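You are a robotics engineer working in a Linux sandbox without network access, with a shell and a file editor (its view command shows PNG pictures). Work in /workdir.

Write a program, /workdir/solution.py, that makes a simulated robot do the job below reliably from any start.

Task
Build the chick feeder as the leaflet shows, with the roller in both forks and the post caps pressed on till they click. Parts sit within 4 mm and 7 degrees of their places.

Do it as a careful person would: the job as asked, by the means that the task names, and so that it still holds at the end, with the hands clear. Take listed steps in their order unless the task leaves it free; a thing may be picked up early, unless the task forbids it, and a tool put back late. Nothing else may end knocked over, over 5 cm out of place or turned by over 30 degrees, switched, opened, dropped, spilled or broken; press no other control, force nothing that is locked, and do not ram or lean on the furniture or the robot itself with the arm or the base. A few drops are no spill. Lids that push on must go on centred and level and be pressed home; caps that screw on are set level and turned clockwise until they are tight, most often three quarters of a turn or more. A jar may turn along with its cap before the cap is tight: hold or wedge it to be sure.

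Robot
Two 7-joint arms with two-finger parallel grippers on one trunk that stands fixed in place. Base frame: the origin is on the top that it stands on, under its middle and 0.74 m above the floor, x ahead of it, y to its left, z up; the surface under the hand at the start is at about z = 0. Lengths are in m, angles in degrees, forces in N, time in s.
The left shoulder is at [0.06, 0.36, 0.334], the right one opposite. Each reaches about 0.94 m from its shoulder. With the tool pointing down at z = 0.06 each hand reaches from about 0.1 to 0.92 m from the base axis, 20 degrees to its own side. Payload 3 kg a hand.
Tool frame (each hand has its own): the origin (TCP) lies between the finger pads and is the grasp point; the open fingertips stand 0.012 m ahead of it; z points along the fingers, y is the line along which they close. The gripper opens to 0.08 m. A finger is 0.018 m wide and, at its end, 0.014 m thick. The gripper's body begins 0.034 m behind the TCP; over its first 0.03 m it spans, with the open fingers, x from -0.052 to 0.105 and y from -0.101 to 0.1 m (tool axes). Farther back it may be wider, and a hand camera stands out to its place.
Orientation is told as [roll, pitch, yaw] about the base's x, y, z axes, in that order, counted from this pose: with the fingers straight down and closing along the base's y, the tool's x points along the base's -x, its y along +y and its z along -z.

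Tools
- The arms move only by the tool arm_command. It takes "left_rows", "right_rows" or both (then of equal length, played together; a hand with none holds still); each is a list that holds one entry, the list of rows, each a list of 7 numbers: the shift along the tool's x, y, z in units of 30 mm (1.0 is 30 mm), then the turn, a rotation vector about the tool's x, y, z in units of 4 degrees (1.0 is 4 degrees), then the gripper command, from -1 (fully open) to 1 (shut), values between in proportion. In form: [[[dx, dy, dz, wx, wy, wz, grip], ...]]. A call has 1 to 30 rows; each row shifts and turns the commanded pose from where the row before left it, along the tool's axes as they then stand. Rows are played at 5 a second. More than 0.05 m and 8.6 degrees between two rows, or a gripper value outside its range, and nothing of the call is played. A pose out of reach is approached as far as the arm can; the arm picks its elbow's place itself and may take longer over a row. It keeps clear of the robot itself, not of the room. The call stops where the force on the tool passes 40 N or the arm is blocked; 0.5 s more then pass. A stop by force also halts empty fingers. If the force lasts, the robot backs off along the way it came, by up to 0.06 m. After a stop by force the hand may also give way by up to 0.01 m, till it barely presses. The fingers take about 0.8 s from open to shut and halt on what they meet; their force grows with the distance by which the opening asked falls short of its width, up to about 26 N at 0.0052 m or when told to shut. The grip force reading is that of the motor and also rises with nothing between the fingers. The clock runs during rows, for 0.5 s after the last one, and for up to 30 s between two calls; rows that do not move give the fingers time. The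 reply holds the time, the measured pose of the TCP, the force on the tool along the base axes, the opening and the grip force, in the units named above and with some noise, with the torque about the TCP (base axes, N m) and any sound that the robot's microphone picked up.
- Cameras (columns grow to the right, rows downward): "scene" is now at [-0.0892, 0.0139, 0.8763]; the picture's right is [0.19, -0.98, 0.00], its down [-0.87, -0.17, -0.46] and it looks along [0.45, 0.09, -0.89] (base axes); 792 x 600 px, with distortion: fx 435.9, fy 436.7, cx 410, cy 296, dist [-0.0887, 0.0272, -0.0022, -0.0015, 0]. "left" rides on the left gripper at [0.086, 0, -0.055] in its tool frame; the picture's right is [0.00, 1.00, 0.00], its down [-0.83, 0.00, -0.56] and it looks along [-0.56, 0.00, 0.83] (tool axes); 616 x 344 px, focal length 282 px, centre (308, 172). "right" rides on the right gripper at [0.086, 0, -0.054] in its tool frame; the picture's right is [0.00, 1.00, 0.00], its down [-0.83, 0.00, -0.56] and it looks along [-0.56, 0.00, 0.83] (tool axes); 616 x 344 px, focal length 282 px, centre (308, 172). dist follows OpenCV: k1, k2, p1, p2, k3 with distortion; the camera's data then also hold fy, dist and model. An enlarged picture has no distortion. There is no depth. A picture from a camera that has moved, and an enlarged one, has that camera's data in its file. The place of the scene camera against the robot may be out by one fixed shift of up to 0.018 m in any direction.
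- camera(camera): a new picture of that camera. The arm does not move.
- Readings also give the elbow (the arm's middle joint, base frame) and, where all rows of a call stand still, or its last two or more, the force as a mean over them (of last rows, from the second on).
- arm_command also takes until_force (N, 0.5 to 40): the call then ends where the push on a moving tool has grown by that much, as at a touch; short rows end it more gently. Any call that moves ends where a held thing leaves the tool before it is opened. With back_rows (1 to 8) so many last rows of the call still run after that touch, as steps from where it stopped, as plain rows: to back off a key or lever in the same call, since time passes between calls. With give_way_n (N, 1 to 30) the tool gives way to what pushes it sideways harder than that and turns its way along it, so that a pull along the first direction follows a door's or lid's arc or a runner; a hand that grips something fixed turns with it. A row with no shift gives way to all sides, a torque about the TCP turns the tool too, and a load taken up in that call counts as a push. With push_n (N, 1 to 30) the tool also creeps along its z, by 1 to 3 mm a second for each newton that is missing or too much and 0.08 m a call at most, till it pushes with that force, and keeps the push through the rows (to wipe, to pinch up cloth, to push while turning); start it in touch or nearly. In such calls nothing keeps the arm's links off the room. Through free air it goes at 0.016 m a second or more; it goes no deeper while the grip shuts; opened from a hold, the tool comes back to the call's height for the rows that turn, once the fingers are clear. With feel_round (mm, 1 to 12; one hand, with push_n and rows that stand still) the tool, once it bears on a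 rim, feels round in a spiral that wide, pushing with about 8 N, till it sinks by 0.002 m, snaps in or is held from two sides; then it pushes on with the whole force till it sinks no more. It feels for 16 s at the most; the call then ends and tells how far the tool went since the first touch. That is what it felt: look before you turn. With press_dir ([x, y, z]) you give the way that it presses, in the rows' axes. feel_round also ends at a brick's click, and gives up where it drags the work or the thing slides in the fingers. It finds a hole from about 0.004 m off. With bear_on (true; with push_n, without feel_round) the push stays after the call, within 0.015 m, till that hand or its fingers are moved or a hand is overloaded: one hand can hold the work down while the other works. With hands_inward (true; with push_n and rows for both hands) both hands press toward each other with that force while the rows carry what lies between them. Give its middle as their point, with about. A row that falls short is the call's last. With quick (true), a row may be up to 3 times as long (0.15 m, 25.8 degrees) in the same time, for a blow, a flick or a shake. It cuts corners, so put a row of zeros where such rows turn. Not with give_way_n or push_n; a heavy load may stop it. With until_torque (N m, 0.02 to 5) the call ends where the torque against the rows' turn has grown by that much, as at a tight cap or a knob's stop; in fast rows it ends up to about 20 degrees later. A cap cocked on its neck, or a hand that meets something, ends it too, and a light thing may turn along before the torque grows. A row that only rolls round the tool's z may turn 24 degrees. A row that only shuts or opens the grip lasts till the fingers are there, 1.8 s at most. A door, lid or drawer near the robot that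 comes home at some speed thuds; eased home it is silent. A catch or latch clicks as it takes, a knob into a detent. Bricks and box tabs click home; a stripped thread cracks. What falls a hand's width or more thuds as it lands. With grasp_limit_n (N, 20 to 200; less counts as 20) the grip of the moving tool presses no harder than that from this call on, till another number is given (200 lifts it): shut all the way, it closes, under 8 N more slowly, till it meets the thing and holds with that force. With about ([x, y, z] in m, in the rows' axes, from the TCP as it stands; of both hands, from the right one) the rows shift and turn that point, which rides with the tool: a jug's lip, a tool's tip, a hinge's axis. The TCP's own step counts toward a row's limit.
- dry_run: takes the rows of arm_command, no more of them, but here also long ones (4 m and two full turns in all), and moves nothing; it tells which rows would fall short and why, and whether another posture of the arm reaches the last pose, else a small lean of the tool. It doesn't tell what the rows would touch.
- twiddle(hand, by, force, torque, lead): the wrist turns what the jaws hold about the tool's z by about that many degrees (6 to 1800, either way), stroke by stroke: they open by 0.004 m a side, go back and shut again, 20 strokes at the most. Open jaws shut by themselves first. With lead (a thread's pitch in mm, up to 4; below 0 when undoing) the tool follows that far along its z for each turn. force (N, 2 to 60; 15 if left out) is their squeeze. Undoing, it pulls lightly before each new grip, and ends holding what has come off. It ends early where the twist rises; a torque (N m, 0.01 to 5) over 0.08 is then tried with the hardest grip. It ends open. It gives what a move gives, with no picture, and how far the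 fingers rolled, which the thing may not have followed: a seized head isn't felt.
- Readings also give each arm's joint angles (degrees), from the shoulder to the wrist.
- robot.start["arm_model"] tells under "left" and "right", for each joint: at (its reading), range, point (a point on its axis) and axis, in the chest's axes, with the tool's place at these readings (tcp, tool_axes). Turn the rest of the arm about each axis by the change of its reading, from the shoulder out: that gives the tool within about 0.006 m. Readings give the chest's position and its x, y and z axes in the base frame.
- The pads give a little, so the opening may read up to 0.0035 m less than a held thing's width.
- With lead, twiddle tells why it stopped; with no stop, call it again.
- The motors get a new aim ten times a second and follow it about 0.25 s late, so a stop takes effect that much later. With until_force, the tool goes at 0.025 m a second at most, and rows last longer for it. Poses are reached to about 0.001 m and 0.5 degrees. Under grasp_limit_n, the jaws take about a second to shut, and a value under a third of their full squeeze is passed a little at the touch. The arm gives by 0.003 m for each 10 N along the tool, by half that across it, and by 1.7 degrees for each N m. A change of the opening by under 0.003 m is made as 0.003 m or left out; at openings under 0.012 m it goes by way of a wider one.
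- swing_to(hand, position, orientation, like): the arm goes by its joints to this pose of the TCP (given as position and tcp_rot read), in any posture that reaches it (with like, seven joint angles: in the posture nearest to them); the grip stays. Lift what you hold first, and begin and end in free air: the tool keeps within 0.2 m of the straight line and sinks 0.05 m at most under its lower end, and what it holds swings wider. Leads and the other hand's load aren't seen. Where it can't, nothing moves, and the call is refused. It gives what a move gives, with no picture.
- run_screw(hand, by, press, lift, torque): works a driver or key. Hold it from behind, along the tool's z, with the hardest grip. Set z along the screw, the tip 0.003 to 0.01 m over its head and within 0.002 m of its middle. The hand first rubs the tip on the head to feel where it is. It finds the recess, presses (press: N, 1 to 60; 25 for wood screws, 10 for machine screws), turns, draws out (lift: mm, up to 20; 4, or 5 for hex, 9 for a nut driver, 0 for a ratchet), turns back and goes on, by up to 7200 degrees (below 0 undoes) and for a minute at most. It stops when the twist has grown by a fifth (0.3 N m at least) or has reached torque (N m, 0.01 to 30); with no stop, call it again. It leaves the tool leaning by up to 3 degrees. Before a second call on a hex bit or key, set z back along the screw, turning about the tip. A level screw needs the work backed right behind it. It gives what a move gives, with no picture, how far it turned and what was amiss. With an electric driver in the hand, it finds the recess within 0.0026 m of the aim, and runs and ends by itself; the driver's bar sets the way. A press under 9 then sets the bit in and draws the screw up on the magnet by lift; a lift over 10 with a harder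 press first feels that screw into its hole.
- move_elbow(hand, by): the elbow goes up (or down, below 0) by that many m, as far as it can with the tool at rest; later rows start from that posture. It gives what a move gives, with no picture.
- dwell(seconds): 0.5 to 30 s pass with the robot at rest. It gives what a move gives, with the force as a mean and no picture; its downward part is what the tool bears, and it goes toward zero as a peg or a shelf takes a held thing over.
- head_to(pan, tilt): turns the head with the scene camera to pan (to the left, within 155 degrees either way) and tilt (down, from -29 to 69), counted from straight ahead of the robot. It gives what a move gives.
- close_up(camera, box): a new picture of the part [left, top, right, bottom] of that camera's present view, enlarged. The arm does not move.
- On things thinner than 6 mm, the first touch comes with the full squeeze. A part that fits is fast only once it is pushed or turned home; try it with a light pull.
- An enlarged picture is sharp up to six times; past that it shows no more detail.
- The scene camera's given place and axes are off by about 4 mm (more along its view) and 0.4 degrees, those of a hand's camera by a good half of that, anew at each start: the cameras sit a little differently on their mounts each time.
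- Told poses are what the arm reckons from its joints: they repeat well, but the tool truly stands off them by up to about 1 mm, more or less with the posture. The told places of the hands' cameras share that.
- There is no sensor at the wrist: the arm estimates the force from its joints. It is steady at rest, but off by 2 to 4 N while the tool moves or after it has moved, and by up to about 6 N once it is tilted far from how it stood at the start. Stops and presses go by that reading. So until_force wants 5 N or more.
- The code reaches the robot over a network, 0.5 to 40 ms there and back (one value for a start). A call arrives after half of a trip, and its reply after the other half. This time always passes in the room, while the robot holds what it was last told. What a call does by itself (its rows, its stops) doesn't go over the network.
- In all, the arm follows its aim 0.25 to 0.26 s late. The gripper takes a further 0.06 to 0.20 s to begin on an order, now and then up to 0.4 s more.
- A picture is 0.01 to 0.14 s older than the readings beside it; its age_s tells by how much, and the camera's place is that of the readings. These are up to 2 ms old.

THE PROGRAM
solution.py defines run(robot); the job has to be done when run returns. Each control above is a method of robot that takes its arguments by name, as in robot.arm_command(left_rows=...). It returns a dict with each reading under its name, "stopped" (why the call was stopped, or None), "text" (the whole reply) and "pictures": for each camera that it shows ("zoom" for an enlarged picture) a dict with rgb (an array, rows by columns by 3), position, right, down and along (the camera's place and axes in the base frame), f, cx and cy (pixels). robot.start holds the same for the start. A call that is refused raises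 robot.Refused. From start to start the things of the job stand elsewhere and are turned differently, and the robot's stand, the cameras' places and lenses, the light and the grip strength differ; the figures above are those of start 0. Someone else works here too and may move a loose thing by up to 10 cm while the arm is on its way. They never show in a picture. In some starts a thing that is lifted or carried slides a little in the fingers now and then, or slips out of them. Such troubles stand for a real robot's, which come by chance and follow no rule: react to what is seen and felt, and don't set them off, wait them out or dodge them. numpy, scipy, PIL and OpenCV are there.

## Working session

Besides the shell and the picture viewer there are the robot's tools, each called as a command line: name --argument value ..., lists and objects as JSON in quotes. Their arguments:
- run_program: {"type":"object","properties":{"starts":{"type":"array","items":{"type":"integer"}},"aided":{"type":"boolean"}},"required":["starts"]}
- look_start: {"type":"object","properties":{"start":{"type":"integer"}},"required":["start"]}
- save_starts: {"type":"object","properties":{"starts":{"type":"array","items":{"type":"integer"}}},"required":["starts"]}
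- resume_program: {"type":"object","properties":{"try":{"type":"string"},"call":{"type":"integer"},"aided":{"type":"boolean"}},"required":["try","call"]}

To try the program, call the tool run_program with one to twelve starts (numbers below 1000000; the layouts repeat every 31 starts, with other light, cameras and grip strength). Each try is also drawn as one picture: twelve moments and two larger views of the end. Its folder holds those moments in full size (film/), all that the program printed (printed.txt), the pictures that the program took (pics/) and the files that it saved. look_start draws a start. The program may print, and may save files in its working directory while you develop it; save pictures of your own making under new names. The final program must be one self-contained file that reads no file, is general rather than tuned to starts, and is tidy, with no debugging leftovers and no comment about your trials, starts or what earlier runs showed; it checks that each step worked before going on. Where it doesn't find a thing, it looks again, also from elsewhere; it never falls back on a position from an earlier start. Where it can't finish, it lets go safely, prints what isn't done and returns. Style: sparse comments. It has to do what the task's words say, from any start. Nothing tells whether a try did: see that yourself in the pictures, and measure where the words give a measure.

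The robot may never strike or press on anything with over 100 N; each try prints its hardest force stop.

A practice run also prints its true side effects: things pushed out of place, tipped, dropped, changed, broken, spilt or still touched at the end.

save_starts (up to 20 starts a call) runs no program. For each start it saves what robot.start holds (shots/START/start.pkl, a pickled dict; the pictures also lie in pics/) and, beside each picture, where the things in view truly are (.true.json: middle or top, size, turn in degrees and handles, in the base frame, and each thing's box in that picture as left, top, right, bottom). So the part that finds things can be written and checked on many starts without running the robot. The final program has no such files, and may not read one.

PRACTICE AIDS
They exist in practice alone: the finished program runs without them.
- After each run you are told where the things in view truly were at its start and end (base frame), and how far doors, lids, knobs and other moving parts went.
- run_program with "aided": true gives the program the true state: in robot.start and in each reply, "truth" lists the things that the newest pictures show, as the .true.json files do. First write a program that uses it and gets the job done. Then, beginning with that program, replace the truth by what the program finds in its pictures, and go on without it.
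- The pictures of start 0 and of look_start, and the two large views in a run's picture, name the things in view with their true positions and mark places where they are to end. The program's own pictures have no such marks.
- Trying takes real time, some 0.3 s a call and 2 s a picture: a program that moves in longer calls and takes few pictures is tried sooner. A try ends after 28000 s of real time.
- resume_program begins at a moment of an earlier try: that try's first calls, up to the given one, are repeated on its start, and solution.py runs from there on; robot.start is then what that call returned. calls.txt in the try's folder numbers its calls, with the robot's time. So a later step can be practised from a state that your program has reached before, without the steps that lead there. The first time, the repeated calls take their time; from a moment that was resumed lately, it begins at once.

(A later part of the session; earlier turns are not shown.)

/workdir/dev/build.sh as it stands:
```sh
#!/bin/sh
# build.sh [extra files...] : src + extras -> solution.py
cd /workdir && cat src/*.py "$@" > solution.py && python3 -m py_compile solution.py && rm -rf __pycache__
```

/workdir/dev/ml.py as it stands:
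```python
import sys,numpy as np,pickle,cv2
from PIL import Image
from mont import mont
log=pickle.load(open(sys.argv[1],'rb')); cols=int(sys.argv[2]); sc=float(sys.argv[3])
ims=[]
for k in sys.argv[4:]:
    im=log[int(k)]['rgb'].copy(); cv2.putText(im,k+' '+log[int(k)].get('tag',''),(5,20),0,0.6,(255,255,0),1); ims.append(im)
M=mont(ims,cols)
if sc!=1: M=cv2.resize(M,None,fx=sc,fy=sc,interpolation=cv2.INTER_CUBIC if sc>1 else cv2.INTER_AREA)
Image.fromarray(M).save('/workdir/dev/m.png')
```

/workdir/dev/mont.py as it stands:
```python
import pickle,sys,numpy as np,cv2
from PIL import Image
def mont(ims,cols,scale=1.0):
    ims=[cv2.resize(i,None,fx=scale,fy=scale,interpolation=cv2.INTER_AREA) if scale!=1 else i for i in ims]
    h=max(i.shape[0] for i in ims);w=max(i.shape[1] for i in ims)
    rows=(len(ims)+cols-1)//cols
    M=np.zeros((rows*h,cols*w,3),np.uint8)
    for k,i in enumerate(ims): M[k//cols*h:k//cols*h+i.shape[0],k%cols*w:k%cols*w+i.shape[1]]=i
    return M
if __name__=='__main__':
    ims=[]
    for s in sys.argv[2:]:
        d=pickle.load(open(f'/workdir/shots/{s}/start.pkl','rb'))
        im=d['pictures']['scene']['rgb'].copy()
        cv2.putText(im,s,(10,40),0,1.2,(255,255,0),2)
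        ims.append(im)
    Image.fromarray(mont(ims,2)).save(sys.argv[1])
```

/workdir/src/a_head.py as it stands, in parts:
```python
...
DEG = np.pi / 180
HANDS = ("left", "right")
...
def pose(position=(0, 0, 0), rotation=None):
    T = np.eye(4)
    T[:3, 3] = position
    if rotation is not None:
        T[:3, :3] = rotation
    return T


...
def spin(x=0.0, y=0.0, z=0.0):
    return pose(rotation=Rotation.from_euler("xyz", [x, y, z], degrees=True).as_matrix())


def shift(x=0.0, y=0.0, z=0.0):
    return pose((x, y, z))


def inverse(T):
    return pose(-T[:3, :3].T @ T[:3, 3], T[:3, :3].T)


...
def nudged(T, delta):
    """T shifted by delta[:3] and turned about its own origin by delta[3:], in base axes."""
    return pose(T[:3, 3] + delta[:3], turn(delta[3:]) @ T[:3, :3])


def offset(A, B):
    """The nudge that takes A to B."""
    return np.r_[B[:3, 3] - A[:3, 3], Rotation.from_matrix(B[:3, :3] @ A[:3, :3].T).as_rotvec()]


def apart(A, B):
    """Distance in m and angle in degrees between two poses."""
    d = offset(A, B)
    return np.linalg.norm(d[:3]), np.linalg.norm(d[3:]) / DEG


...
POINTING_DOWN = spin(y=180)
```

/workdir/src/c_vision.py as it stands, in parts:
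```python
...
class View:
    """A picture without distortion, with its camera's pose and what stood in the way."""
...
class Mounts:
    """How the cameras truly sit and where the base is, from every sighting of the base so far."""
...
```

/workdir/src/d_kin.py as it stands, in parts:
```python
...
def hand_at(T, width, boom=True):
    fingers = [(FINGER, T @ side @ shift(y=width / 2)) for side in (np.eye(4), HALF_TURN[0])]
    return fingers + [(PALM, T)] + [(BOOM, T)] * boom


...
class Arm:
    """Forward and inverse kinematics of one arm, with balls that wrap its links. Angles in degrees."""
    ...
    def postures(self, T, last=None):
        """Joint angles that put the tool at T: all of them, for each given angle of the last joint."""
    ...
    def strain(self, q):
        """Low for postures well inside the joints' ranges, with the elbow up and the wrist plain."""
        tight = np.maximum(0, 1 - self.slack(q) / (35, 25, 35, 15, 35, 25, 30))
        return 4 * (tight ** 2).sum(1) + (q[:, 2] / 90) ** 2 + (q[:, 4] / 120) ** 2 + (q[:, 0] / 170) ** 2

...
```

```bash
cd /workdir && cat > src/e_rig.py <<'E'


# ---------------------------------------------------------------- the robot

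OPEN = 0.08


def numbers(array):
    return np.asarray(array, float).tolist()


class Hand:
    def __init__(self, name, arm):
        self.name, self.arm = name, arm
        self.grip = -1.0
        self.part, self.hold = None, None

    def read(self, reply):
        def value(key):
            return np.array(reply[f"{self.name}_{key}"], float)

        self.T = pose(value("position")) @ spin(*value("tcp_rot")) @ POINTING_DOWN
        self.q, self.force = value("joint angles"), value("wrist_force")
        self.width = float(value("gripper_width"))


class Rig:
    """Moves the hands and takes pictures."""

    def __init__(self, robot):
        self.robot, self.mounts = robot, Mounts()
        start = robot.start
        chest = pose(start["chest position"], np.array(start["chest axes"]).T)
        self.hands = [Hand(name, Arm(start["arm_model"][name], chest)) for name in HANDS]
        self.note(start)

    def note(self, reply):
        for hand in self.hands:
            hand.read(reply)
        return reply

    def other(self, hand):
        return self.hands[hand is self.hands[0]]

    def play(self, hand, rows, **options):
        return self.note(self.robot.arm_command(**{f"{hand.name}_rows": [rows]}, **options))

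    def glide(self, hand, *targets, step=0.025, **options):
        """Straight moves through the targets; ends early where a call is stopped."""
        rows, T = [], hand.T
        for target in targets:
            distance, angle = apart(T, target)
            count = max(1, int(np.ceil(max(distance / step, angle / min(7.0, 300 * step)))))
            delta = offset(T, target) / count
            for _ in range(count):
                local = delta.reshape(2, 3) @ T[:3, :3]
                rows.append(numbers([*local[0] / 0.03, *local[1] / (4 * DEG), hand.grip]))
                T = nudged(T, delta)
        for i in range(0, len(rows), 30):
            reply = self.play(hand, rows[i:i + 30], **options)
            if reply["stopped"]:
                break
        return reply

    def stay(self, hand, rows, **options):
        return self.play(hand, [[0.0] * 6 + [hand.grip]] * rows, **options)

    def jaws(self, hand, width):
        hand.grip = float(np.clip(1 - 2 * width / OPEN, -1, 1))
        return self.stay(hand, 2)

    def swing(self, hand, T, q):
        angles = Rotation.from_matrix((T @ inverse(POINTING_DOWN))[:3, :3]).as_euler("xyz", degrees=True)
        return self.note(self.robot.swing_to(hand=hand.name, position=numbers(T[:3, 3]), orientation=numbers(angles),
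                                             like=numbers(q)))

    def blockers(self):
        return [placed for hand in self.hands for placed in hand_at(hand.T, hand.width, boom=False)]

    def look(self, camera):
        picture = self.note(self.robot.camera(camera=camera))["pictures"][camera]
        return View(picture, camera, self.mounts.mend[camera], self.blockers())
E
cat > dev/x2.py <<'E'

import pickle
LOG=[]
def run(robot):
    rig=Rig(robot); L,R=rig.hands
    def pic(cam,tag,box=None):
        r=robot.camera(camera=cam) if box is None else robot.close_up(camera=cam,box=box)
        p=list(r['pictures'].values())[0]
        LOG.append(dict(p,cam=cam,tag=tag,hands={h.name:(h.T.copy(),h.width) for h in rig.hands})); print('pic',len(LOG)-1,tag)
    def P(x,y,z,yaw=0): return pose((x,y,z))@spin(z=yaw)@POINTING_DOWN
    def sw(h,T):
        q=h.arm.postures(T); q=q[np.argmin(h.arm.strain(q)+((q-h.q)**2).sum(1)/200**2)]
        rep('swing',h,rig.swing(h,T,q))
    def rep(tag,h,r,full=False):
        print('%-10s t=%.1f'%(tag,r['time_s']),np.round(h.T[:3,3]*1000,1),r[h.name+'_tcp_rot'],'F',h.force,'w',h.width,r[h.name+'_grasp_force'],r['stopped'] or '')
        if full: print('   TEXT',r['text'][:60],'...',[l for l in r['text'].split('\n') if not l.startswith(('left_','right_','chest','head'))])
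    def go(tag,h,T,full=False,**kw): rep(tag,h,rig.glide(h,T,**kw),full)
    def jaws(h,w): rep('jaws',h,rig.jaws(h,w))
    def feel(h,mm=3,n=10): rep('feel',h,rig.stay(h,5,push_n=n,feel_round=mm),True)
    try:
        sw(R,P(0.45,-0.36,0.55)); sw(L,P(0.2172,0.0779,0.2,73.2-180+0))
        pic('left','trough hover')
        go('down',L,P(0.2172,0.0779,0.026,-106.8),until_force=8); pic('left','trough open'); jaws(L,0); pic('left','trough shut')
        go('up',L,P(0.2172,0.0779,0.12,-106.8)); go('over',L,P(0.385,0.09,0.12,-90)); go('hover',L,P(0.385+0.002,0.09+0.002,0.070,-90)); pic('left','trough over')
        go('insert',L,P(0.387,0.092,0.045,-90),True,until_force=6,step=0.003); feel(L,4); pic('left','trough felt')
        go('insert',L,L.T@shift(z=0.015),True,until_force=8,step=0.003)
        jaws(L,0.07); go('up',L,P(0.385,0.09,0.2,-90)); pic('left','trough in')
        sw(L,P(0.45,0.36,0.55))
        # divider by its width
        sw(R,P(0.28,-0.15,0.2,90)); pic('right','div hover'); jaws(R,0.07)
        go('down',R,P(0.28,-0.15,0.056,90),until_force=8); jaws(R,0); pic('right','div shut')
        go('up',R,P(0.28,-0.15,0.16,90)); go('over',R,P(0.385,0.114,0.16,90)); go('hover',R,P(0.3865,0.1155,0.126,90)); pic('right','div over')
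        go('insert',R,P(0.3865,0.1155,0.08,90),True,until_force=6,step=0.003); feel(R); pic('right','div felt')
        go('insert',R,R.T@shift(z=0.045),True,until_force=8,step=0.003)
        jaws(R,0.065); go('up',R,P(0.385,0.114,0.2,90)); pic('right','div in')
        # divider by its thickness
        sw(R,P(0.28,-0.2,0.2,0)); jaws(R,0.024)
        go('down',R,P(0.28,-0.2,0.054,0),until_force=8); jaws(R,0); pic('right','div shut')
        go('up',R,P(0.28,-0.2,0.16,0)); go('over',R,P(0.385,0.066,0.16,0)); go('hover',R,P(0.3865,0.0675,0.124,0)); pic('right','div over')
        go('insert',R,P(0.3865,0.0675,0.08,0),True,until_force=6,step=0.003); feel(R); pic('right','div felt')
        go('insert',R,R.T@shift(z=0.045),True,until_force=8,step=0.003)
        jaws(R,0.02); go('up',R,P(0.385,0.066,0.2,0)); pic('right','div in')
        # hoop
        sw(R,P(0.415,-0.15,0.2,0)); pic('right','hoop hover')
        go('down',R,P(0.415,-0.1485,0.0965,0),until_force=8); pic('right','hoop open'); jaws(R,0); pic('right','hoop shut'); pic('right','z',[208,0,408,112])
        go('up',R,P(0.415,-0.1485,0.2,0)); pic('right','hoop up'); pic('right','z',[208,0,408,112]); pic('scene','hoop up')
        go('over',R,P(0.385,0.186,0.2,0)); go('hover',R,P(0.385,0.186,0.136,0)); pic('right','hoop over'); pic('right','z',[208,40,408,152])
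        sw(L,P(0.42,0.40,0.25,-90)@spin(y=0)); pic('left','obs')
    finally:
        pickle.dump(LOG,open('log.pkl','wb'))
E
dev/build.sh dev/x2.py
```

```text
(no output)
```

run_program --starts '[0]'

```text
start 0: the program ran to its end; ended at 108 s after 69 calls; force stops 0; side effects: feed hoop0 is still touched; picture: runs/009_start0/film.png
truly, at the start (base frame, m): feed trough middle [0.217, 0.078, 0.02], turned 73.0 degrees; wire hoop middle [0.415, -0.15, 0.052], turned -90.0 degrees; wire hoop middle [0.415, -0.194, 0.052], turned -90.0 degrees; wire hoop middle [0.415, -0.238, 0.052], turned -90.0 degrees; wire hoop middle [0.415, -0.282, 0.052], turned -90.0 degrees; wire hoop middle [0.415, -0.326, 0.052], turned -90.0 degrees; trough divider middle [0.28, -0.15, 0.033], turned -90.0 degrees; forked post middle [0.375, 0.48, 0.076], turned -90.0 degrees; trough divider middle [0.28, -0.2, 0.033], turned -90.0 degrees; forked post middle [0.375, 0.405, 0.076], turned -90.0 degrees; guard roller middle [0.34, 0.335, 0.017], turned 0.0 degrees; post cap middle [0.511, -0.026, 0.009], turned -123.0 degrees; post cap middle [0.275, -0.345, 0.009], turned -86.0 degrees; leaflet middle [0.667, 0.109, 0.133], turned -85.0 degrees; feeder base middle [0.385, 0.09, 0.019], turned -90.0 degrees
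truly, at the end (base frame, m): feed trough middle [0.386, 0.09, 0.051], turned 90.0 degrees; wire hoop middle [0.385, 0.187, 0.091], turned -90.0 degrees; wire hoop middle [0.415, -0.194, 0.052], turned -90.0 degrees; wire hoop middle [0.415, -0.238, 0.052], turned -90.0 degrees; wire hoop middle [0.415, -0.282, 0.052], turned -90.0 degrees; wire hoop middle [0.415, -0.326, 0.052], turned -90.0 degrees; trough divider middle [0.386, 0.114, 0.063], turned -90.0 degrees; forked post middle [0.375, 0.48, 0.076], turned -90.0 degrees; trough divider middle [0.386, 0.065, 0.063], turned -90.0 degrees; forked post middle [0.375, 0.405, 0.076], turned -90.0 degrees; guard roller middle [0.34, 0.335, 0.017], turned 0.0 degrees; post cap middle [0.511, -0.026, 0.009], turned -123.0 degrees; post cap middle [0.275, -0.345, 0.009], turned -86.0 degrees; feeder base middle [0.386, 0.089, 0.019], turned -90.0 degrees; leaflet middle [0.667, 0.109, 0.133], turned -85.0 degrees
ow lies on the row's line, as far along as the tool got
   TEXT time_s: 81.0
left_position: [0.4496, 0.3598, 0.5498]
left_tc ... ['time_s: 81.0', "right joints allow a turn about the tool's z of: [0.0, -250.0]", "stopped in row 4 (right hand): the force on the tool changed by as much as was asked; the commanded pose now lies on the row's line, as far along as the tool got"]
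feel       t=86.9 [385.9  65.6  83.5] [-0.3, -0.2, -0.3] F [ 0.3 -1.9  1.6] w 0.0046 26.1 stopped in row 5 (right hand): it sank and bears again, or is held from two sides; the commanded pose is now the measured one
   TEXT time_s: 86.9
left_position: [0.4496, 0.3598, 0.5498]
left_tc ... ['time_s: 86.9', "right joints allow a turn about the tool's z of: [0.0, -250.0]", 'the right tool went since the first touch: [0.0, -0.0024, -0.035]', 'stopped in row 5 (right hand): it sank and bears again, or is held from two sides; the commanded pose is now the measured one']
pic 13 div felt
insert     t=87.9 [385.9  65.8  83.5] [-0.3, -0.2, -0.3] F [ 0.5 -2.1  1.7] w 0.0046 26.1 stopped in row 3 (right hand): the force on the tool changed by as much as was asked; the commanded pose now lies on the row's line, as far along as the tool got
   TEXT time_s: 87.9
left_position: [0.4496, 0.3598, 0.5498]
left_tc ... ['time_s: 87.9', "right joints allow a turn about the tool's z of: [0.0, -250.0]", "stopped in row 3 (right hand): the force on the tool changed by as much as was asked; the commanded pose now lies on the row's line, as far along as the tool got"]
jaws       t=89.0 [385.9  65.8  83.5] [-0.3, -0.2, -0.3] F [ 0.6 -2.1  1. ] w 0.0196 0.1 
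up         t=90.6 [385.   65.2 200.8] [-0.1, -0.1, 0.1] F [-0.2 -0.9 -1.7] w 0.0196 0.1 
pic 14 div in
swing      t=93.2 [ 414.9 -149.9  200.1] [0.0, 0.0, 0.1] F [-1.9 -0.8 -2. ] w 0.0196 0.1 
pic 15 hoop hover
down       t=97.9 [ 414.8 -148.7   96.8] [0.0, 0.0, 0.1] F [-1.5 -1.8  0.2] w 0.0196 0.1 
pic 16 hoop open
jaws       t=99.0 [ 414.8 -148.7   96.8] [0.0, 0.0, 0.1] F [-1.5 -1.7  0.2] w 0.0039 25.8 
pic 17 hoop shut
pic 18 z
up         t=100.6 [ 414.4 -148.7  199.3] [0.0, 0.0, 0.1] F [-0.4 -1.4 -1.3] w 0.0039 26.9 
pic 19 hoop up
pic 20 z
pic 21 hoop up
over       t=104.2 [387.5 186.  201. ] [-0.1, 0.0, -0.5] F [-0.4  0.8 -2. ] w 0.0039 25.7 
hover      t=105.3 [384.2 186.2 136.1] [0.1, -0.1, 0.1] F [-1.7 -1.5  0.1] w 0.0039 26.2 
pic 22 hoop over
pic 23 z
swing      t=108.1 [419.8 399.6 249.9] [0.1, 0.0, -90.2] F [ 1.5  1.2 -0.1] w 0.0699 0.1 
pic 24 obs
```

```bash
cd /workdir && grep -v "^left_\|^right_" runs/009_start0/printed.txt | cut -c1-330 | head -70; python3 dev/ml.py runs/009_start0/log.pkl 3 1.0 2 3 7 8 11 12 15 17 19 22 23 24
```

```text
swing      t=1.7 [ 449.8 -360.5  550.9] [0.0, -0.2, 0.0] F [-0.9 -1.  -2.1] w 0.08 0.1 
swing      t=4.8 [217.2  78.1 199.8] [0.2, 0.1, -106.7] F [2.4 1.1 0.7] w 0.08 0.1 
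pic 0 trough hover
down       t=12.2 [216.6  77.6  26.8] [-0.3, -0.1, -106.6] F [0.4 1.2 0.2] w 0.08 0.0 
pic 1 trough open
jaws       t=13.9 [216.4  77.7  26.8] [-0.3, -0.1, -106.7] F [0.1 0.9 0.4] w 0.0559 25.3 
pic 2 trough shut
up         t=15.5 [216.7  78.3 120. ] [0.0, 0.1, -106.7] F [ 1.9  0.8 -2.1] w 0.0559 26.6 
over       t=17.5 [385.3  89.  119.9] [0.1, 0.0, -90.1] F [ 1.8  1.5 -2.3] w 0.0559 25.9 
hover      t=18.6 [387.1  91.8  69.7] [0.1, 0.0, -90.1] F [ 1.8  1.1 -1.2] w 0.0559 26.0 
pic 3 trough over
insert     t=20.0 [387.5  91.6  64.6] [0.1, 0.0, -90.1] F [ 2.2  1.3 -0.5] w 0.0559 25.9 stopped in row 4 (left hand): the force on the tool changed by as much as was asked; the commanded pose now lies on the row's line, as far along as the tool got
   TEXT time_s: 20.0
feel       t=28.2 [385.4  88.1  57.2] [-0.4, -0.4, -89.9] F [ 1.1  1.3 -2.6] w 0.0559 25.7 stopped in row 5 (left hand): it sank and bears again, or is held from two sides; the commanded pose is now the measured one
   TEXT time_s: 28.2
pic 4 trough felt
insert     t=29.2 [385.5  88.   57.1] [-0.3, -0.5, -89.9] F [ 1.3  1.2 -0.9] w 0.0559 26.1 stopped in row 2 (left hand): the force on the tool changed by as much as was asked; the commanded pose now lies on the row's line, as far along as the tool got
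   TEXT time_s: 29.2
jaws       t=30.3 [385.5  88.1  57. ] [-0.3, -0.5, -89.9] F [1.2 1.3 0.9] w 0.0699 0.1 
up         t=32.1 [385.4  90.2 200.2] [0.0, 0.1, -90.1] F [ 1.2  0.5 -0.4] w 0.0699 0.1 
pic 5 trough in
swing      t=35.6 [449.6 359.4 549.9] [0.1, -0.1, 0.0] F [2.3 1.2 0.2] w 0.0699 0.1 
swing      t=38.5 [ 280.4 -149.8  200.1] [-0.1, 0.0, 90.0] F [-1.8 -0.1 -0.4] w 0.08 0.0 
pic 6 div hover
jaws       t=39.6 [ 280.4 -149.8  200.1] [0.0, 0.0, 90.0] F [-1.7  0.  -0.5] w 0.0699 0.1 
down       t=45.9 [ 279.4 -149.9   55.8] [-0.1, 0.0, 90.0] F [-0.1 -2.   0.3] w 0.0699 0.0 
jaws       t=47.2 [ 279.3 -149.9   55.7] [-0.1, 0.0, 90.0] F [-0.2 -2.1  0.2] w 0.0495 26.4 
pic 7 div shut
up         t=48.7 [ 279.9 -150.6  160.1] [-0.1, 0.0, 90.0] F [-1.4 -1.4 -1.8] w 0.0495 26.1 
over       t=51.6 [386.  114.2 159.6] [0.2, 0.0, 90.0] F [-0.4 -1.3 -2.5] w 0.0495 26.5 
hover      t=52.5 [386.9 115.3 125.9] [0.1, -0.1, 90.0] F [-1.9  0.  -1.6] w 0.0495 25.4 
pic 8 div over
insert     t=53.9 [385.8 116.1 120.6] [0.2, -0.1, 90.0] F [-1.7  0.  -0.8] w 0.0495 26.1 stopped in row 4 (right hand): the force on the tool changed by as much as was asked; the commanded pose now lies on the row's line, as far along as the tool got
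   TEXT time_s: 53.9
feel       t=59.5 [385.2 113.8  85.4] [0.0, 0.7, 89.9] F [-0.3  0.  -1. ] w 0.0495 25.7 stopped in row 5 (right hand): it sank and bears again, or is held from two sides; the commanded pose is now the measured one
   TEXT time_s: 59.5
pic 9 div felt
insert     t=60.6 [385.3 113.8  85.4] [0.0, 0.7, 89.9] F [-0.2 -0.4 -1.4] w 0.0495 25.9 stopped in row 2 (right hand): the force on the tool changed by as much as was asked; the commanded pose now lies on the row's line, as far along as the tool got
   TEXT time_s: 60.6
jaws       t=61.7 [385.3 113.8  85.4] [0.0, 0.7, 89.9] F [-0.1  0.  -2. ] w 0.0653 0.1 
up         t=63.2 [384.2 114.3 200.2] [-0.2, 0.2, 90.0] F [-1.  -1.4 -0.6] w 0.0653 0.2 
pic 10 div in
swing      t=65.4 [ 280.  -200.   200.3] [-0.1, 0.1, -0.2] F [-0.4 -0.5 -1.2] w 0.0653 0.1 
jaws       t=66.7 [ 280.1 -199.9  200.1] [-0.1, 0.2, -0.2] F [-0.3 -0.5 -1.1] w 0.0237 0.0 
down       t=73.1 [ 280.4 -199.5   53.6] [-0.1, -0.3, 0.3] F [ 0.1 -1.3 -0.8] w 0.0237 0.0 
jaws       t=74.4 [ 280.4 -199.5   53.6] [-0.1, -0.2, 0.3] F [ 0.1 -1.2 -0.8] w 0.0046 26.3 
pic 11 div shut
up         t=75.9 [ 279.2 -200.7  160.4] [0.2, 0.0, -0.2] F [-0.1 -0.3 -1.7] w 0.0046 25.5 
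over       t=78.8 [385.9  65.8 160.1] [-0.2, 0.1, 0.2] F [-0.2 -1.3 -0.3] w 0.0046 26.0 
hover      t=79.7 [386.6  67.6 123.8] [0.3, -0.2, -0.2] F [-1.5  0.  -1. ] w 0.0046 25.8 
pic 12 div over
insert     t=81.0 [385.9  68.1 118.7] [0.2, -0.2, -0.2] F [-1.2  0.2 -0.3] w 0.0046 25.8 stopped in row 4 (right hand): the force on the tool changed by as much as was asked; the commanded pose now lies on the row's line, as far along as the tool got
   TEXT time_s: 81.0
feel       t=86.9 [385.9  65.6  83.5] [-0.3, -0.2, -0.3] F [ 0.3 -1.9  1.6] w 0.0046 26.1 stopped in row 5 (right hand): it sank and bears again, or is held from two sides; the commanded pose is now the measured one
   TEXT time_s: 86.9
pic 13 div felt
insert     t=87.9 [385.9  65.8  83.5] [-0.3, -0.2, -0.3] F [ 0.5 -2.1  1.7] w 0.0046 26.1 stopped in row 3 (right hand): the force on the tool changed by as much as was asked; the commanded pose now lies on the row's line, as far along as the tool got
   TEXT time_s: 87.9
jaws       t=89.0 [385.9  65.8  83.5] [-0.3, -0.2, -0.3] F [ 0.6 -2.1  1. ] w 0.0196 0.1 
up         t=90.6 [385.   65.2 200.8] [-0.1, -0.1, 0.1] F [-0.2 -0.9 -1.7] w 0.0196 0.1 
pic 14 div in
swing      t=93.2 [ 414.9 -149.9  200.1] [0.0, 0.0, 0.1] F [-1.9 -0.8 -2. ] w 0.0196 0.1 
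pic 15 hoop hover
down       t=97.9 [ 414.8 -148.7   96.8] [0.0, 0.0, 0.1] F [-1.5 -1.8  0.2] w 0.0196 0.1 
pic 16 hoop open
jaws       t=99.0 [ 414.8 -148.7   96.8] [0.0, 0.0, 0.1] F [-1.5 -1.7  0.2] w 0.0039 25.8 
pic 17 hoop shut
pic 18 z
up         t=100.6 [ 414.4 -148.7  199.3] [0.0, 0.0, 0.1] F [-0.4 -1.4 -1.3] w 0.0039 26.9 
pic 19 hoop up
```

View /workdir/dev/m.png

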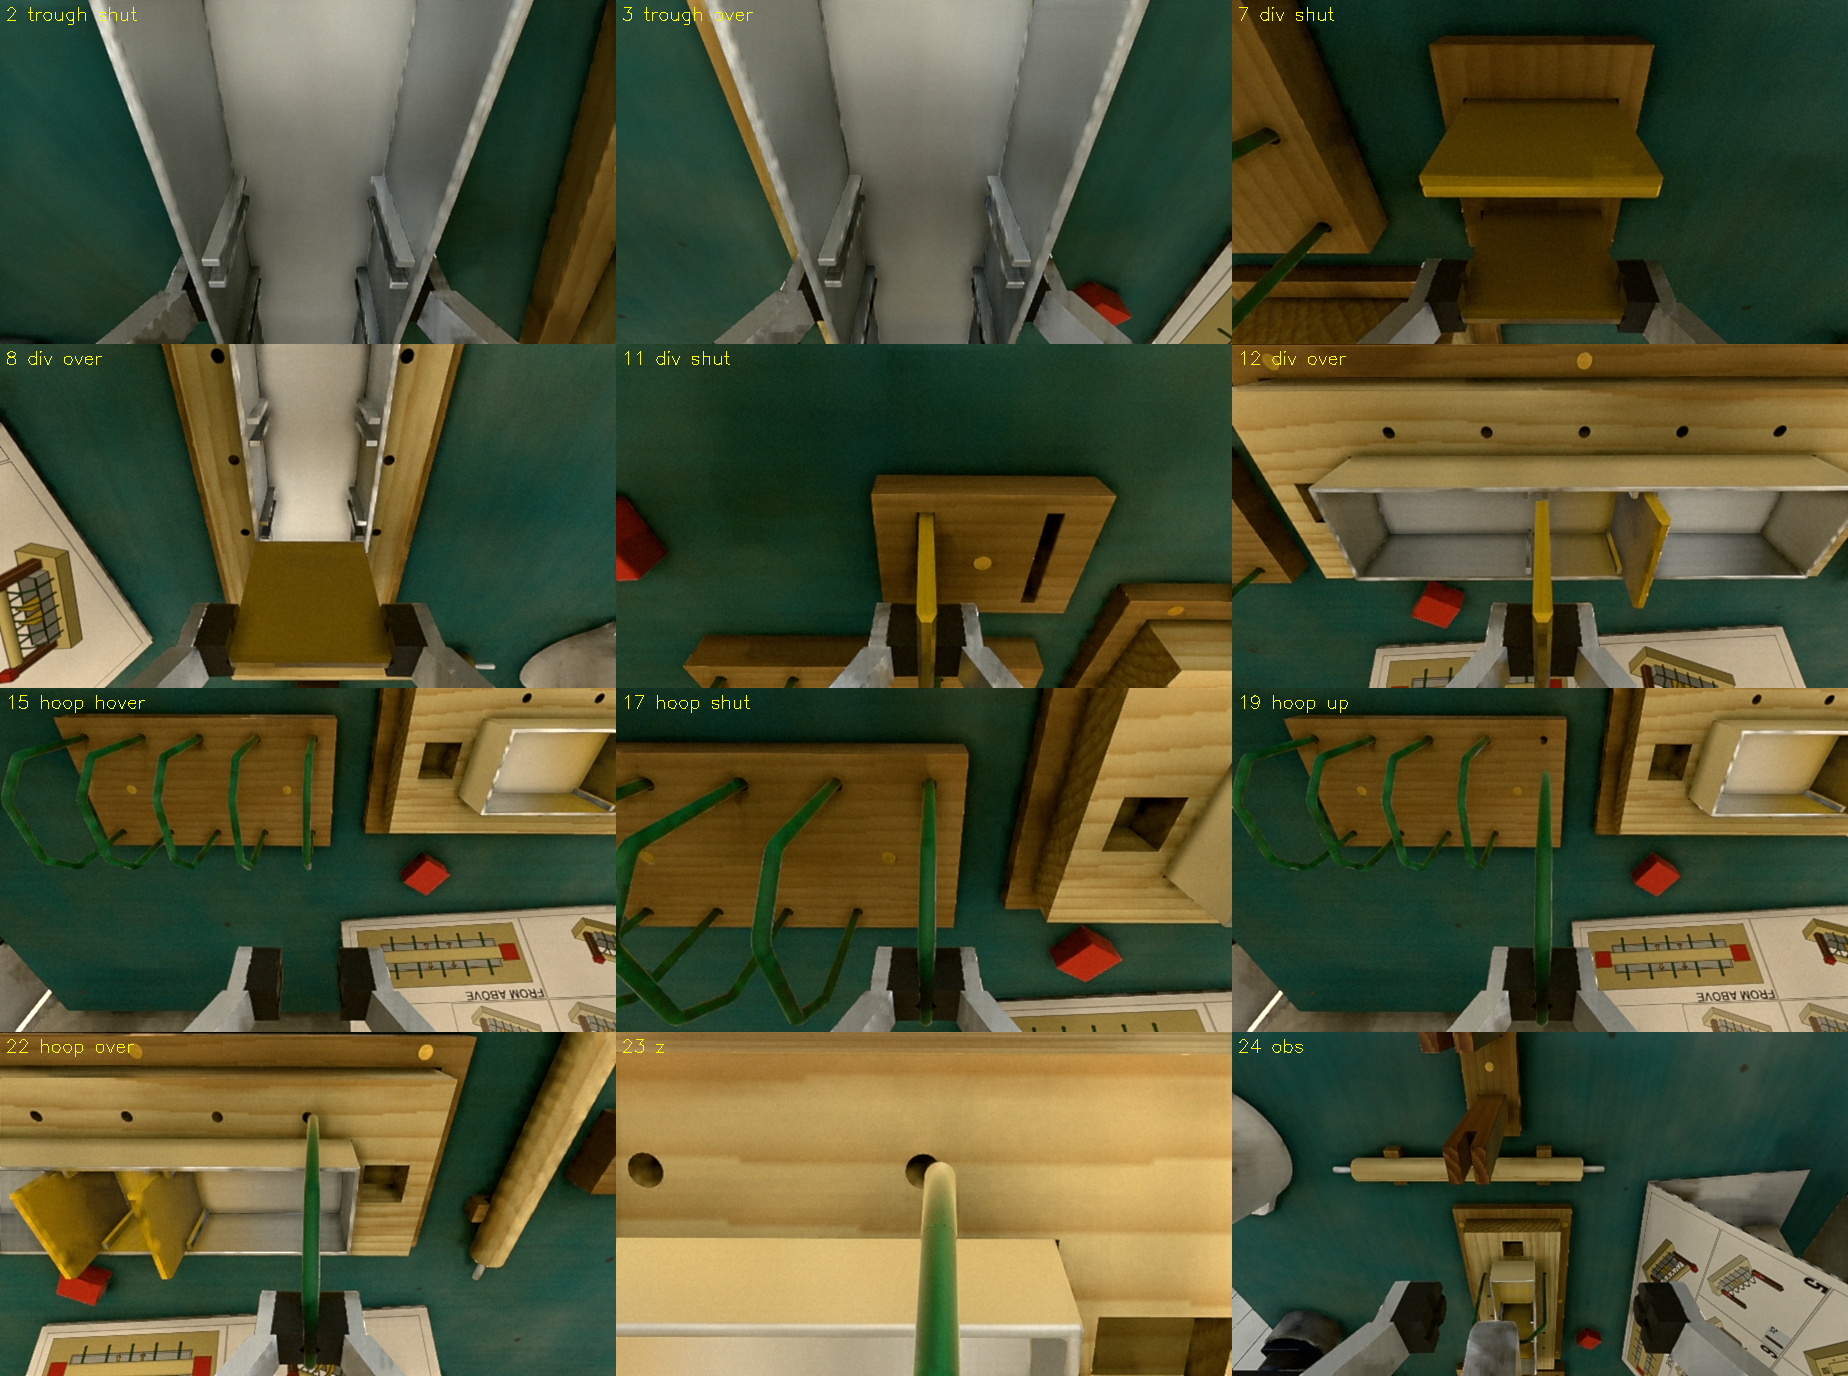

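```bash
cd /workdir && tail -8 runs/009_start0/calls.txt | cut -c1-160
cat > dev/xh.py <<'E'

import pickle
LOG=[]
def tools(robot):
    if 'arm_model' not in robot.start:
        robot.start['arm_model']=pickle.load(open('/workdir/shots/0/start.pkl','rb'))['arm_model']
    rig=Rig(robot); L,R=rig.hands
    def pic(cam,tag,box=None):
        r=robot.camera(camera=cam) if box is None else robot.close_up(camera=cam,box=box)
        p=list(r['pictures'].values())[0]
        LOG.append(dict(p,cam=cam,tag=tag,truth=r.get('truth'),hands={h.name:(h.T.copy(),h.width) for h in rig.hands})); print('pic',len(LOG)-1,tag)
        return r
    def P(x,y,z,yaw=0): return pose((x,y,z))@spin(z=yaw)@POINTING_DOWN
    def sw(h,T):
        q=h.arm.postures(T); q=q[np.argmin(h.arm.strain(q)+((q-h.q)**2).sum(1)/200**2)]
        rep('swing',h,rig.swing(h,T,q))
    def rep(tag,h,r,full=False):
        print('%-10s t=%.1f'%(tag,r['time_s']),np.round(h.T[:3,3]*1000,1),r[h.name+'_tcp_rot'],'F',h.force,'w',h.width,r[h.name+'_grasp_force'],(r['stopped'] or '')[14:90])
        ex=[l for l in r['text'].split('\n') if not l.startswith(('left_','right_','chest','head','time_s','stopped','right joints','left joints'))]
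        if ex: print('    ',ex,[k for k in r if not k.startswith(('left_','right_','chest','head'))])
    def go(tag,h,T,full=False,**kw): r=rig.glide(h,T,**kw); rep(tag,h,r,full); return r
    def jaws(h,w): rep('jaws',h,rig.jaws(h,w))
    def feel(h,mm=3,n=10): rep('feel',h,rig.stay(h,5,push_n=n,feel_round=mm),True)
    globals().update(locals())
def run(robot):
    tools(robot)
    try: body()
    finally: pickle.dump(LOG,open('log.pkl','wb'))
E
cat > dev/x3.py <<'E'
def body():
    R.grip=1.0
    sw(L,P(0.45,0.36,0.55))
    # tip is ~2.5 mm to +y of the hole
    go('insert',R,P(0.3855,0.1845,0.09),until_force=6,step=0.003); pic('right','hoop touch'); pic('right','z',[208,40,408,152])
    go('insert',R,R.T@shift(z=0.03),until_force=10,step=0.003)
    jaws(R,0.02); go('up',R,P(0.385,0.186,0.2)); pic('right','hoop in')
    for k,(dx,dy) in enumerate([(0.0015,-0.003),(0.0035,-0.003),(0,0.0005),(-0.003,-0.006)]):
        y=-0.1485-0.044*(k+1); Y=0.089+0.096-0.048*(k+1)
        go('over',R,P(0.415,y,0.2),step=0.04); go('down',R,P(0.415,y,0.0965)); jaws(R,0); go('up',R,P(0.415,y,0.24))
        go('over',R,P(0.386+dx,Y+dy,0.24),step=0.04); go('hover',R,P(0.386+dx,Y+dy,0.136)); pic('right','hover',[208,40,408,152])
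        go('insert',R,P(0.386+dx,Y+dy,0.09),until_force=6,step=0.003); pic('right','touch',[208,40,408,152])
        if R.T[2,3]>0.125: feel(R,4); pic('right','felt',[208,40,408,152])
        go('insert',R,R.T@shift(z=0.03),until_force=10,step=0.003)
        jaws(R,0.02); go('up',R,P(0.385,Y,0.24))
    pic('right','hoops in')
    sw(R,P(0.45,-0.36,0.55))
    for y,Y,yaw,d in ((0.405,0.089-0.143,0,0.0015),(0.48,0.089+0.143,-90,0.0)):
        sw(L,P(0.375,y,0.28,yaw)); jaws(L,0.05); pic('left','post hover')
        go('down',L,P(0.375,y,0.136,yaw)); jaws(L,0); pic('left','post shut'); go('up',L,P(0.375,y,0.32,yaw))
        go('over',L,P(0.386+d,Y+d,0.32,yaw),step=0.04); go('hover',L,P(0.386+d,Y+d,0.176,yaw)); pic('left','post over')
        go('insert',L,P(0.386+d,Y+d,0.12,yaw),until_force=6,step=0.003)
        if L.T[2,3]>0.165: feel(L)
        go('insert',L,L.T@shift(z=0.03),until_force=10,step=0.003)
        jaws(L,0.045); go('up',L,P(0.386,Y,0.3,yaw)); pic('left','post in')
    jaws(L,0.05); sw(L,P(0.34,0.3355,0.25,0)); pic('left','roller hover'); go('down',L,P(0.34,0.3355,0.018,0)); jaws(L,0); pic('left','roller shut')
    go('up',L,P(0.34,0.3355,0.24,0)); go('over',L,P(0.386,0.089,0.24,-90)); go('hover',L,P(0.386,0.089,0.19,-90)); pic('left','roller over'); pic('scene','roller over')
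    go('insert',L,P(0.386,0.089,0.12,-90),until_force=6,step=0.003); pic('left','roller low'); pic('scene','roller low')
    jaws(L,0.04); go('up',L,P(0.386,0.089,0.3,-90)); pic('left','roller in'); sw(L,P(0.45,0.36,0.55))
    sw(R,P(0.275,-0.345,0.2,4)); jaws(R,0.06); pic('right','cap hover'); go('down',R,P(0.275,-0.345,0.016,4)); jaws(R,0); pic('right','cap shut')
    go('up',R,P(0.275,-0.345,0.25,4)); go('over',R,P(0.386,-0.054,0.25,0)); go('hover',R,P(0.386,-0.054,0.195,0)); pic('right','cap over')
    go('insert',R,P(0.386,-0.054,0.13,0),until_force=6,step=0.002); pic('right','cap touch')
    go('press',R,P(0.386,-0.054,0.13,0),until_force=15,step=0.002)
    go('press',R,P(0.386,-0.054,0.13,0),until_force=25,step=0.002); pic('right','cap pressed')
    jaws(R,0.055); go('up',R,P(0.386,-0.054,0.3,0)); pic('right','cap on'); pic('scene','end')
E
dev/build.sh dev/xh.py dev/x3.py
```

```text
62 100.6 s close_up
63 100.6 s camera
64 104.2 s arm_command
65 105.3 s arm_command
66 105.3 s camera
67 105.3 s close_up
68 108.1 s swing_to
69 108.1 s camera
```

resume_program --try "009_start0" --call 67

```text
start 0: the program crashed; ended at 290 s after 99 calls; force stops 0; side effects: none; picture: runs/010_start0/film.png
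truly, at the start (base frame, m): feed trough middle [0.217, 0.078, 0.02], turned 73.0 degrees; wire hoop middle [0.415, -0.15, 0.052], turned -90.0 degrees; wire hoop middle [0.415, -0.194, 0.052], turned -90.0 degrees; wire hoop middle [0.415, -0.238, 0.052], turned -90.0 degrees; wire hoop middle [0.415, -0.282, 0.052], turned -90.0 degrees; wire hoop middle [0.415, -0.326, 0.052], turned -90.0 degrees; trough divider middle [0.28, -0.15, 0.033], turned -90.0 degrees; forked post middle [0.375, 0.48, 0.076], turned -90.0 degrees; trough divider middle [0.28, -0.2, 0.033], turned -90.0 degrees; forked post middle [0.375, 0.405, 0.076], turned -90.0 degrees; guard roller middle [0.34, 0.335, 0.017], turned 0.0 degrees; post cap middle [0.511, -0.026, 0.009], turned -123.0 degrees; post cap middle [0.275, -0.345, 0.009], turned -86.0 degrees; leaflet middle [0.667, 0.109, 0.133], turned -85.0 degrees; feeder base middle [0.385, 0.09, 0.019], turned -90.0 degrees
truly, at the end (base frame, m): feed trough middle [0.386, 0.09, 0.051], turned 90.0 degrees; wire hoop middle [0.386, 0.187, 0.064], turned -90.0 degrees; wire hoop middle [0.388, 0.168, 0.078], turned -82.0 degrees; wire hoop middle [0.393, 0.129, 0.06], turned -76.0 degrees; wire hoop middle [0.387, -0.009, 0.041], turned -81.0 degrees; wire hoop middle [0.387, -0.159, 0.013], turned -175.0 degrees; trough divider middle [0.386, 0.114, 0.063], turned -90.0 degrees; forked post middle [0.386, 0.232, 0.087], turned -90.0 degrees; trough divider middle [0.386, 0.065, 0.063], turned -90.0 degrees; forked post middle [0.384, -0.132, 0.044], turned 90.0 degrees; guard roller middle [0.34, 0.335, 0.017], turned 0.0 degrees; post cap middle [0.511, -0.026, 0.009], turned -123.0 degrees; post cap middle [0.275, -0.345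, 0.009], turned -86.0 degrees; feeder base middle [0.386, 0.089, 0.019], turned -90.0 degrees; leaflet middle [0.667, 0.109, 0.133], turned -85.0 degrees
 0.1 
jaws       t=273.1 [375.3 480.1 279.9] [-0.2, 0.0, -89.9] F [1.  0.9 0.5] w 0.0499 0.0 
pic 20 post hover
down       t=274.8 [375.1 479.8 136. ] [0.1, 0.0, -90.0] F [2.2 2.  0.3] w 0.0499 0.1 
jaws       t=276.1 [375.1 479.8 135.8] [0.2, 0.0, -90.0] F [2.2 2.  0.1] w 0.0258 26.6 
pic 21 post shut
up         t=278.2 [374.7 480.  319.7] [0.1, 0.0, -90.0] F [ 0.1  0.5 -0.6] w 0.0258 25.6 
over       t=280.1 [385.1 231.9 319.7] [-0.2, 0.0, -90.4] F [ 0.4  2.  -0.9] w 0.0258 26.0 
hover      t=281.8 [387.  231.9 176.4] [0.2, 0.1, -89.8] F [ 0.7  0.8 -0.6] w 0.0258 26.2 
pic 22 post over
insert     t=284.7 [386.2 232.1 146.7] [0.2, 0.1, -89.8] F [1.9 1.1 1.2] w 0.0258 25.9  12 (left hand): the force on the tool changed by as much as was asked; the 
insert     t=285.8 [385.9 231.7 146.6] [0.2, 0.1, -89.8] F [2.3 2.3 2.2] w 0.0258 25.7  3 (left hand): the force on the tool changed by as much as was asked; the c
jaws       t=286.9 [386.  231.7 146.6] [-0.3, 0.0, -89.8] F [2.  1.7 0.9] w 0.0446 0.1 
up         t=288.8 [385.2 232.7 300.5] [0.0, -0.2, -89.8] F [ 2.3  1.1 -0.2] w 0.0446 0.0 
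pic 23 post in
jaws       t=290.0 [385.2 232.7 300.2] [0.0, -0.2, -89.8] F [ 2.2  1.2 -0.2] w 0.0497 0.0 
Traceback (most recent call last):
  File "solution.py", line 709, in run
    try: body()
         ~~~~^^
  File "solution.py", line 736, in body
    jaws(L,0.05); sw(L,P(0.34,0.3355,0.25,0)); pic('left','roller hover'); go('down',L,P(0.34,0.3355,0.018,0)); jaws(L,0); pic('left','roller shut')
                  ~~^^^^^^^^^^^^^^^^^^^^^^^^^
  File "solution.py", line 698, in sw
    rep('swing',h,rig.swing(h,T,q))
                  ~~~~~~~~~^^^^^^^
  File "solution.py", line 674, in swing
    return self.note(self.robot.swing_to(hand=hand.name, position=numbers(T[:3, 3]), orientation=numbers(angles),
                     ~~~~~~~~~~~~~~~~~~~^^^^^^^^^^^^^^^^^^^^^^^^^^^^^^^^^^^^^^^^^^^^^^^^^^^^^^^^^^^^^^^^^^^^^^^^^
Refused: it found no way there; nothing moved
```

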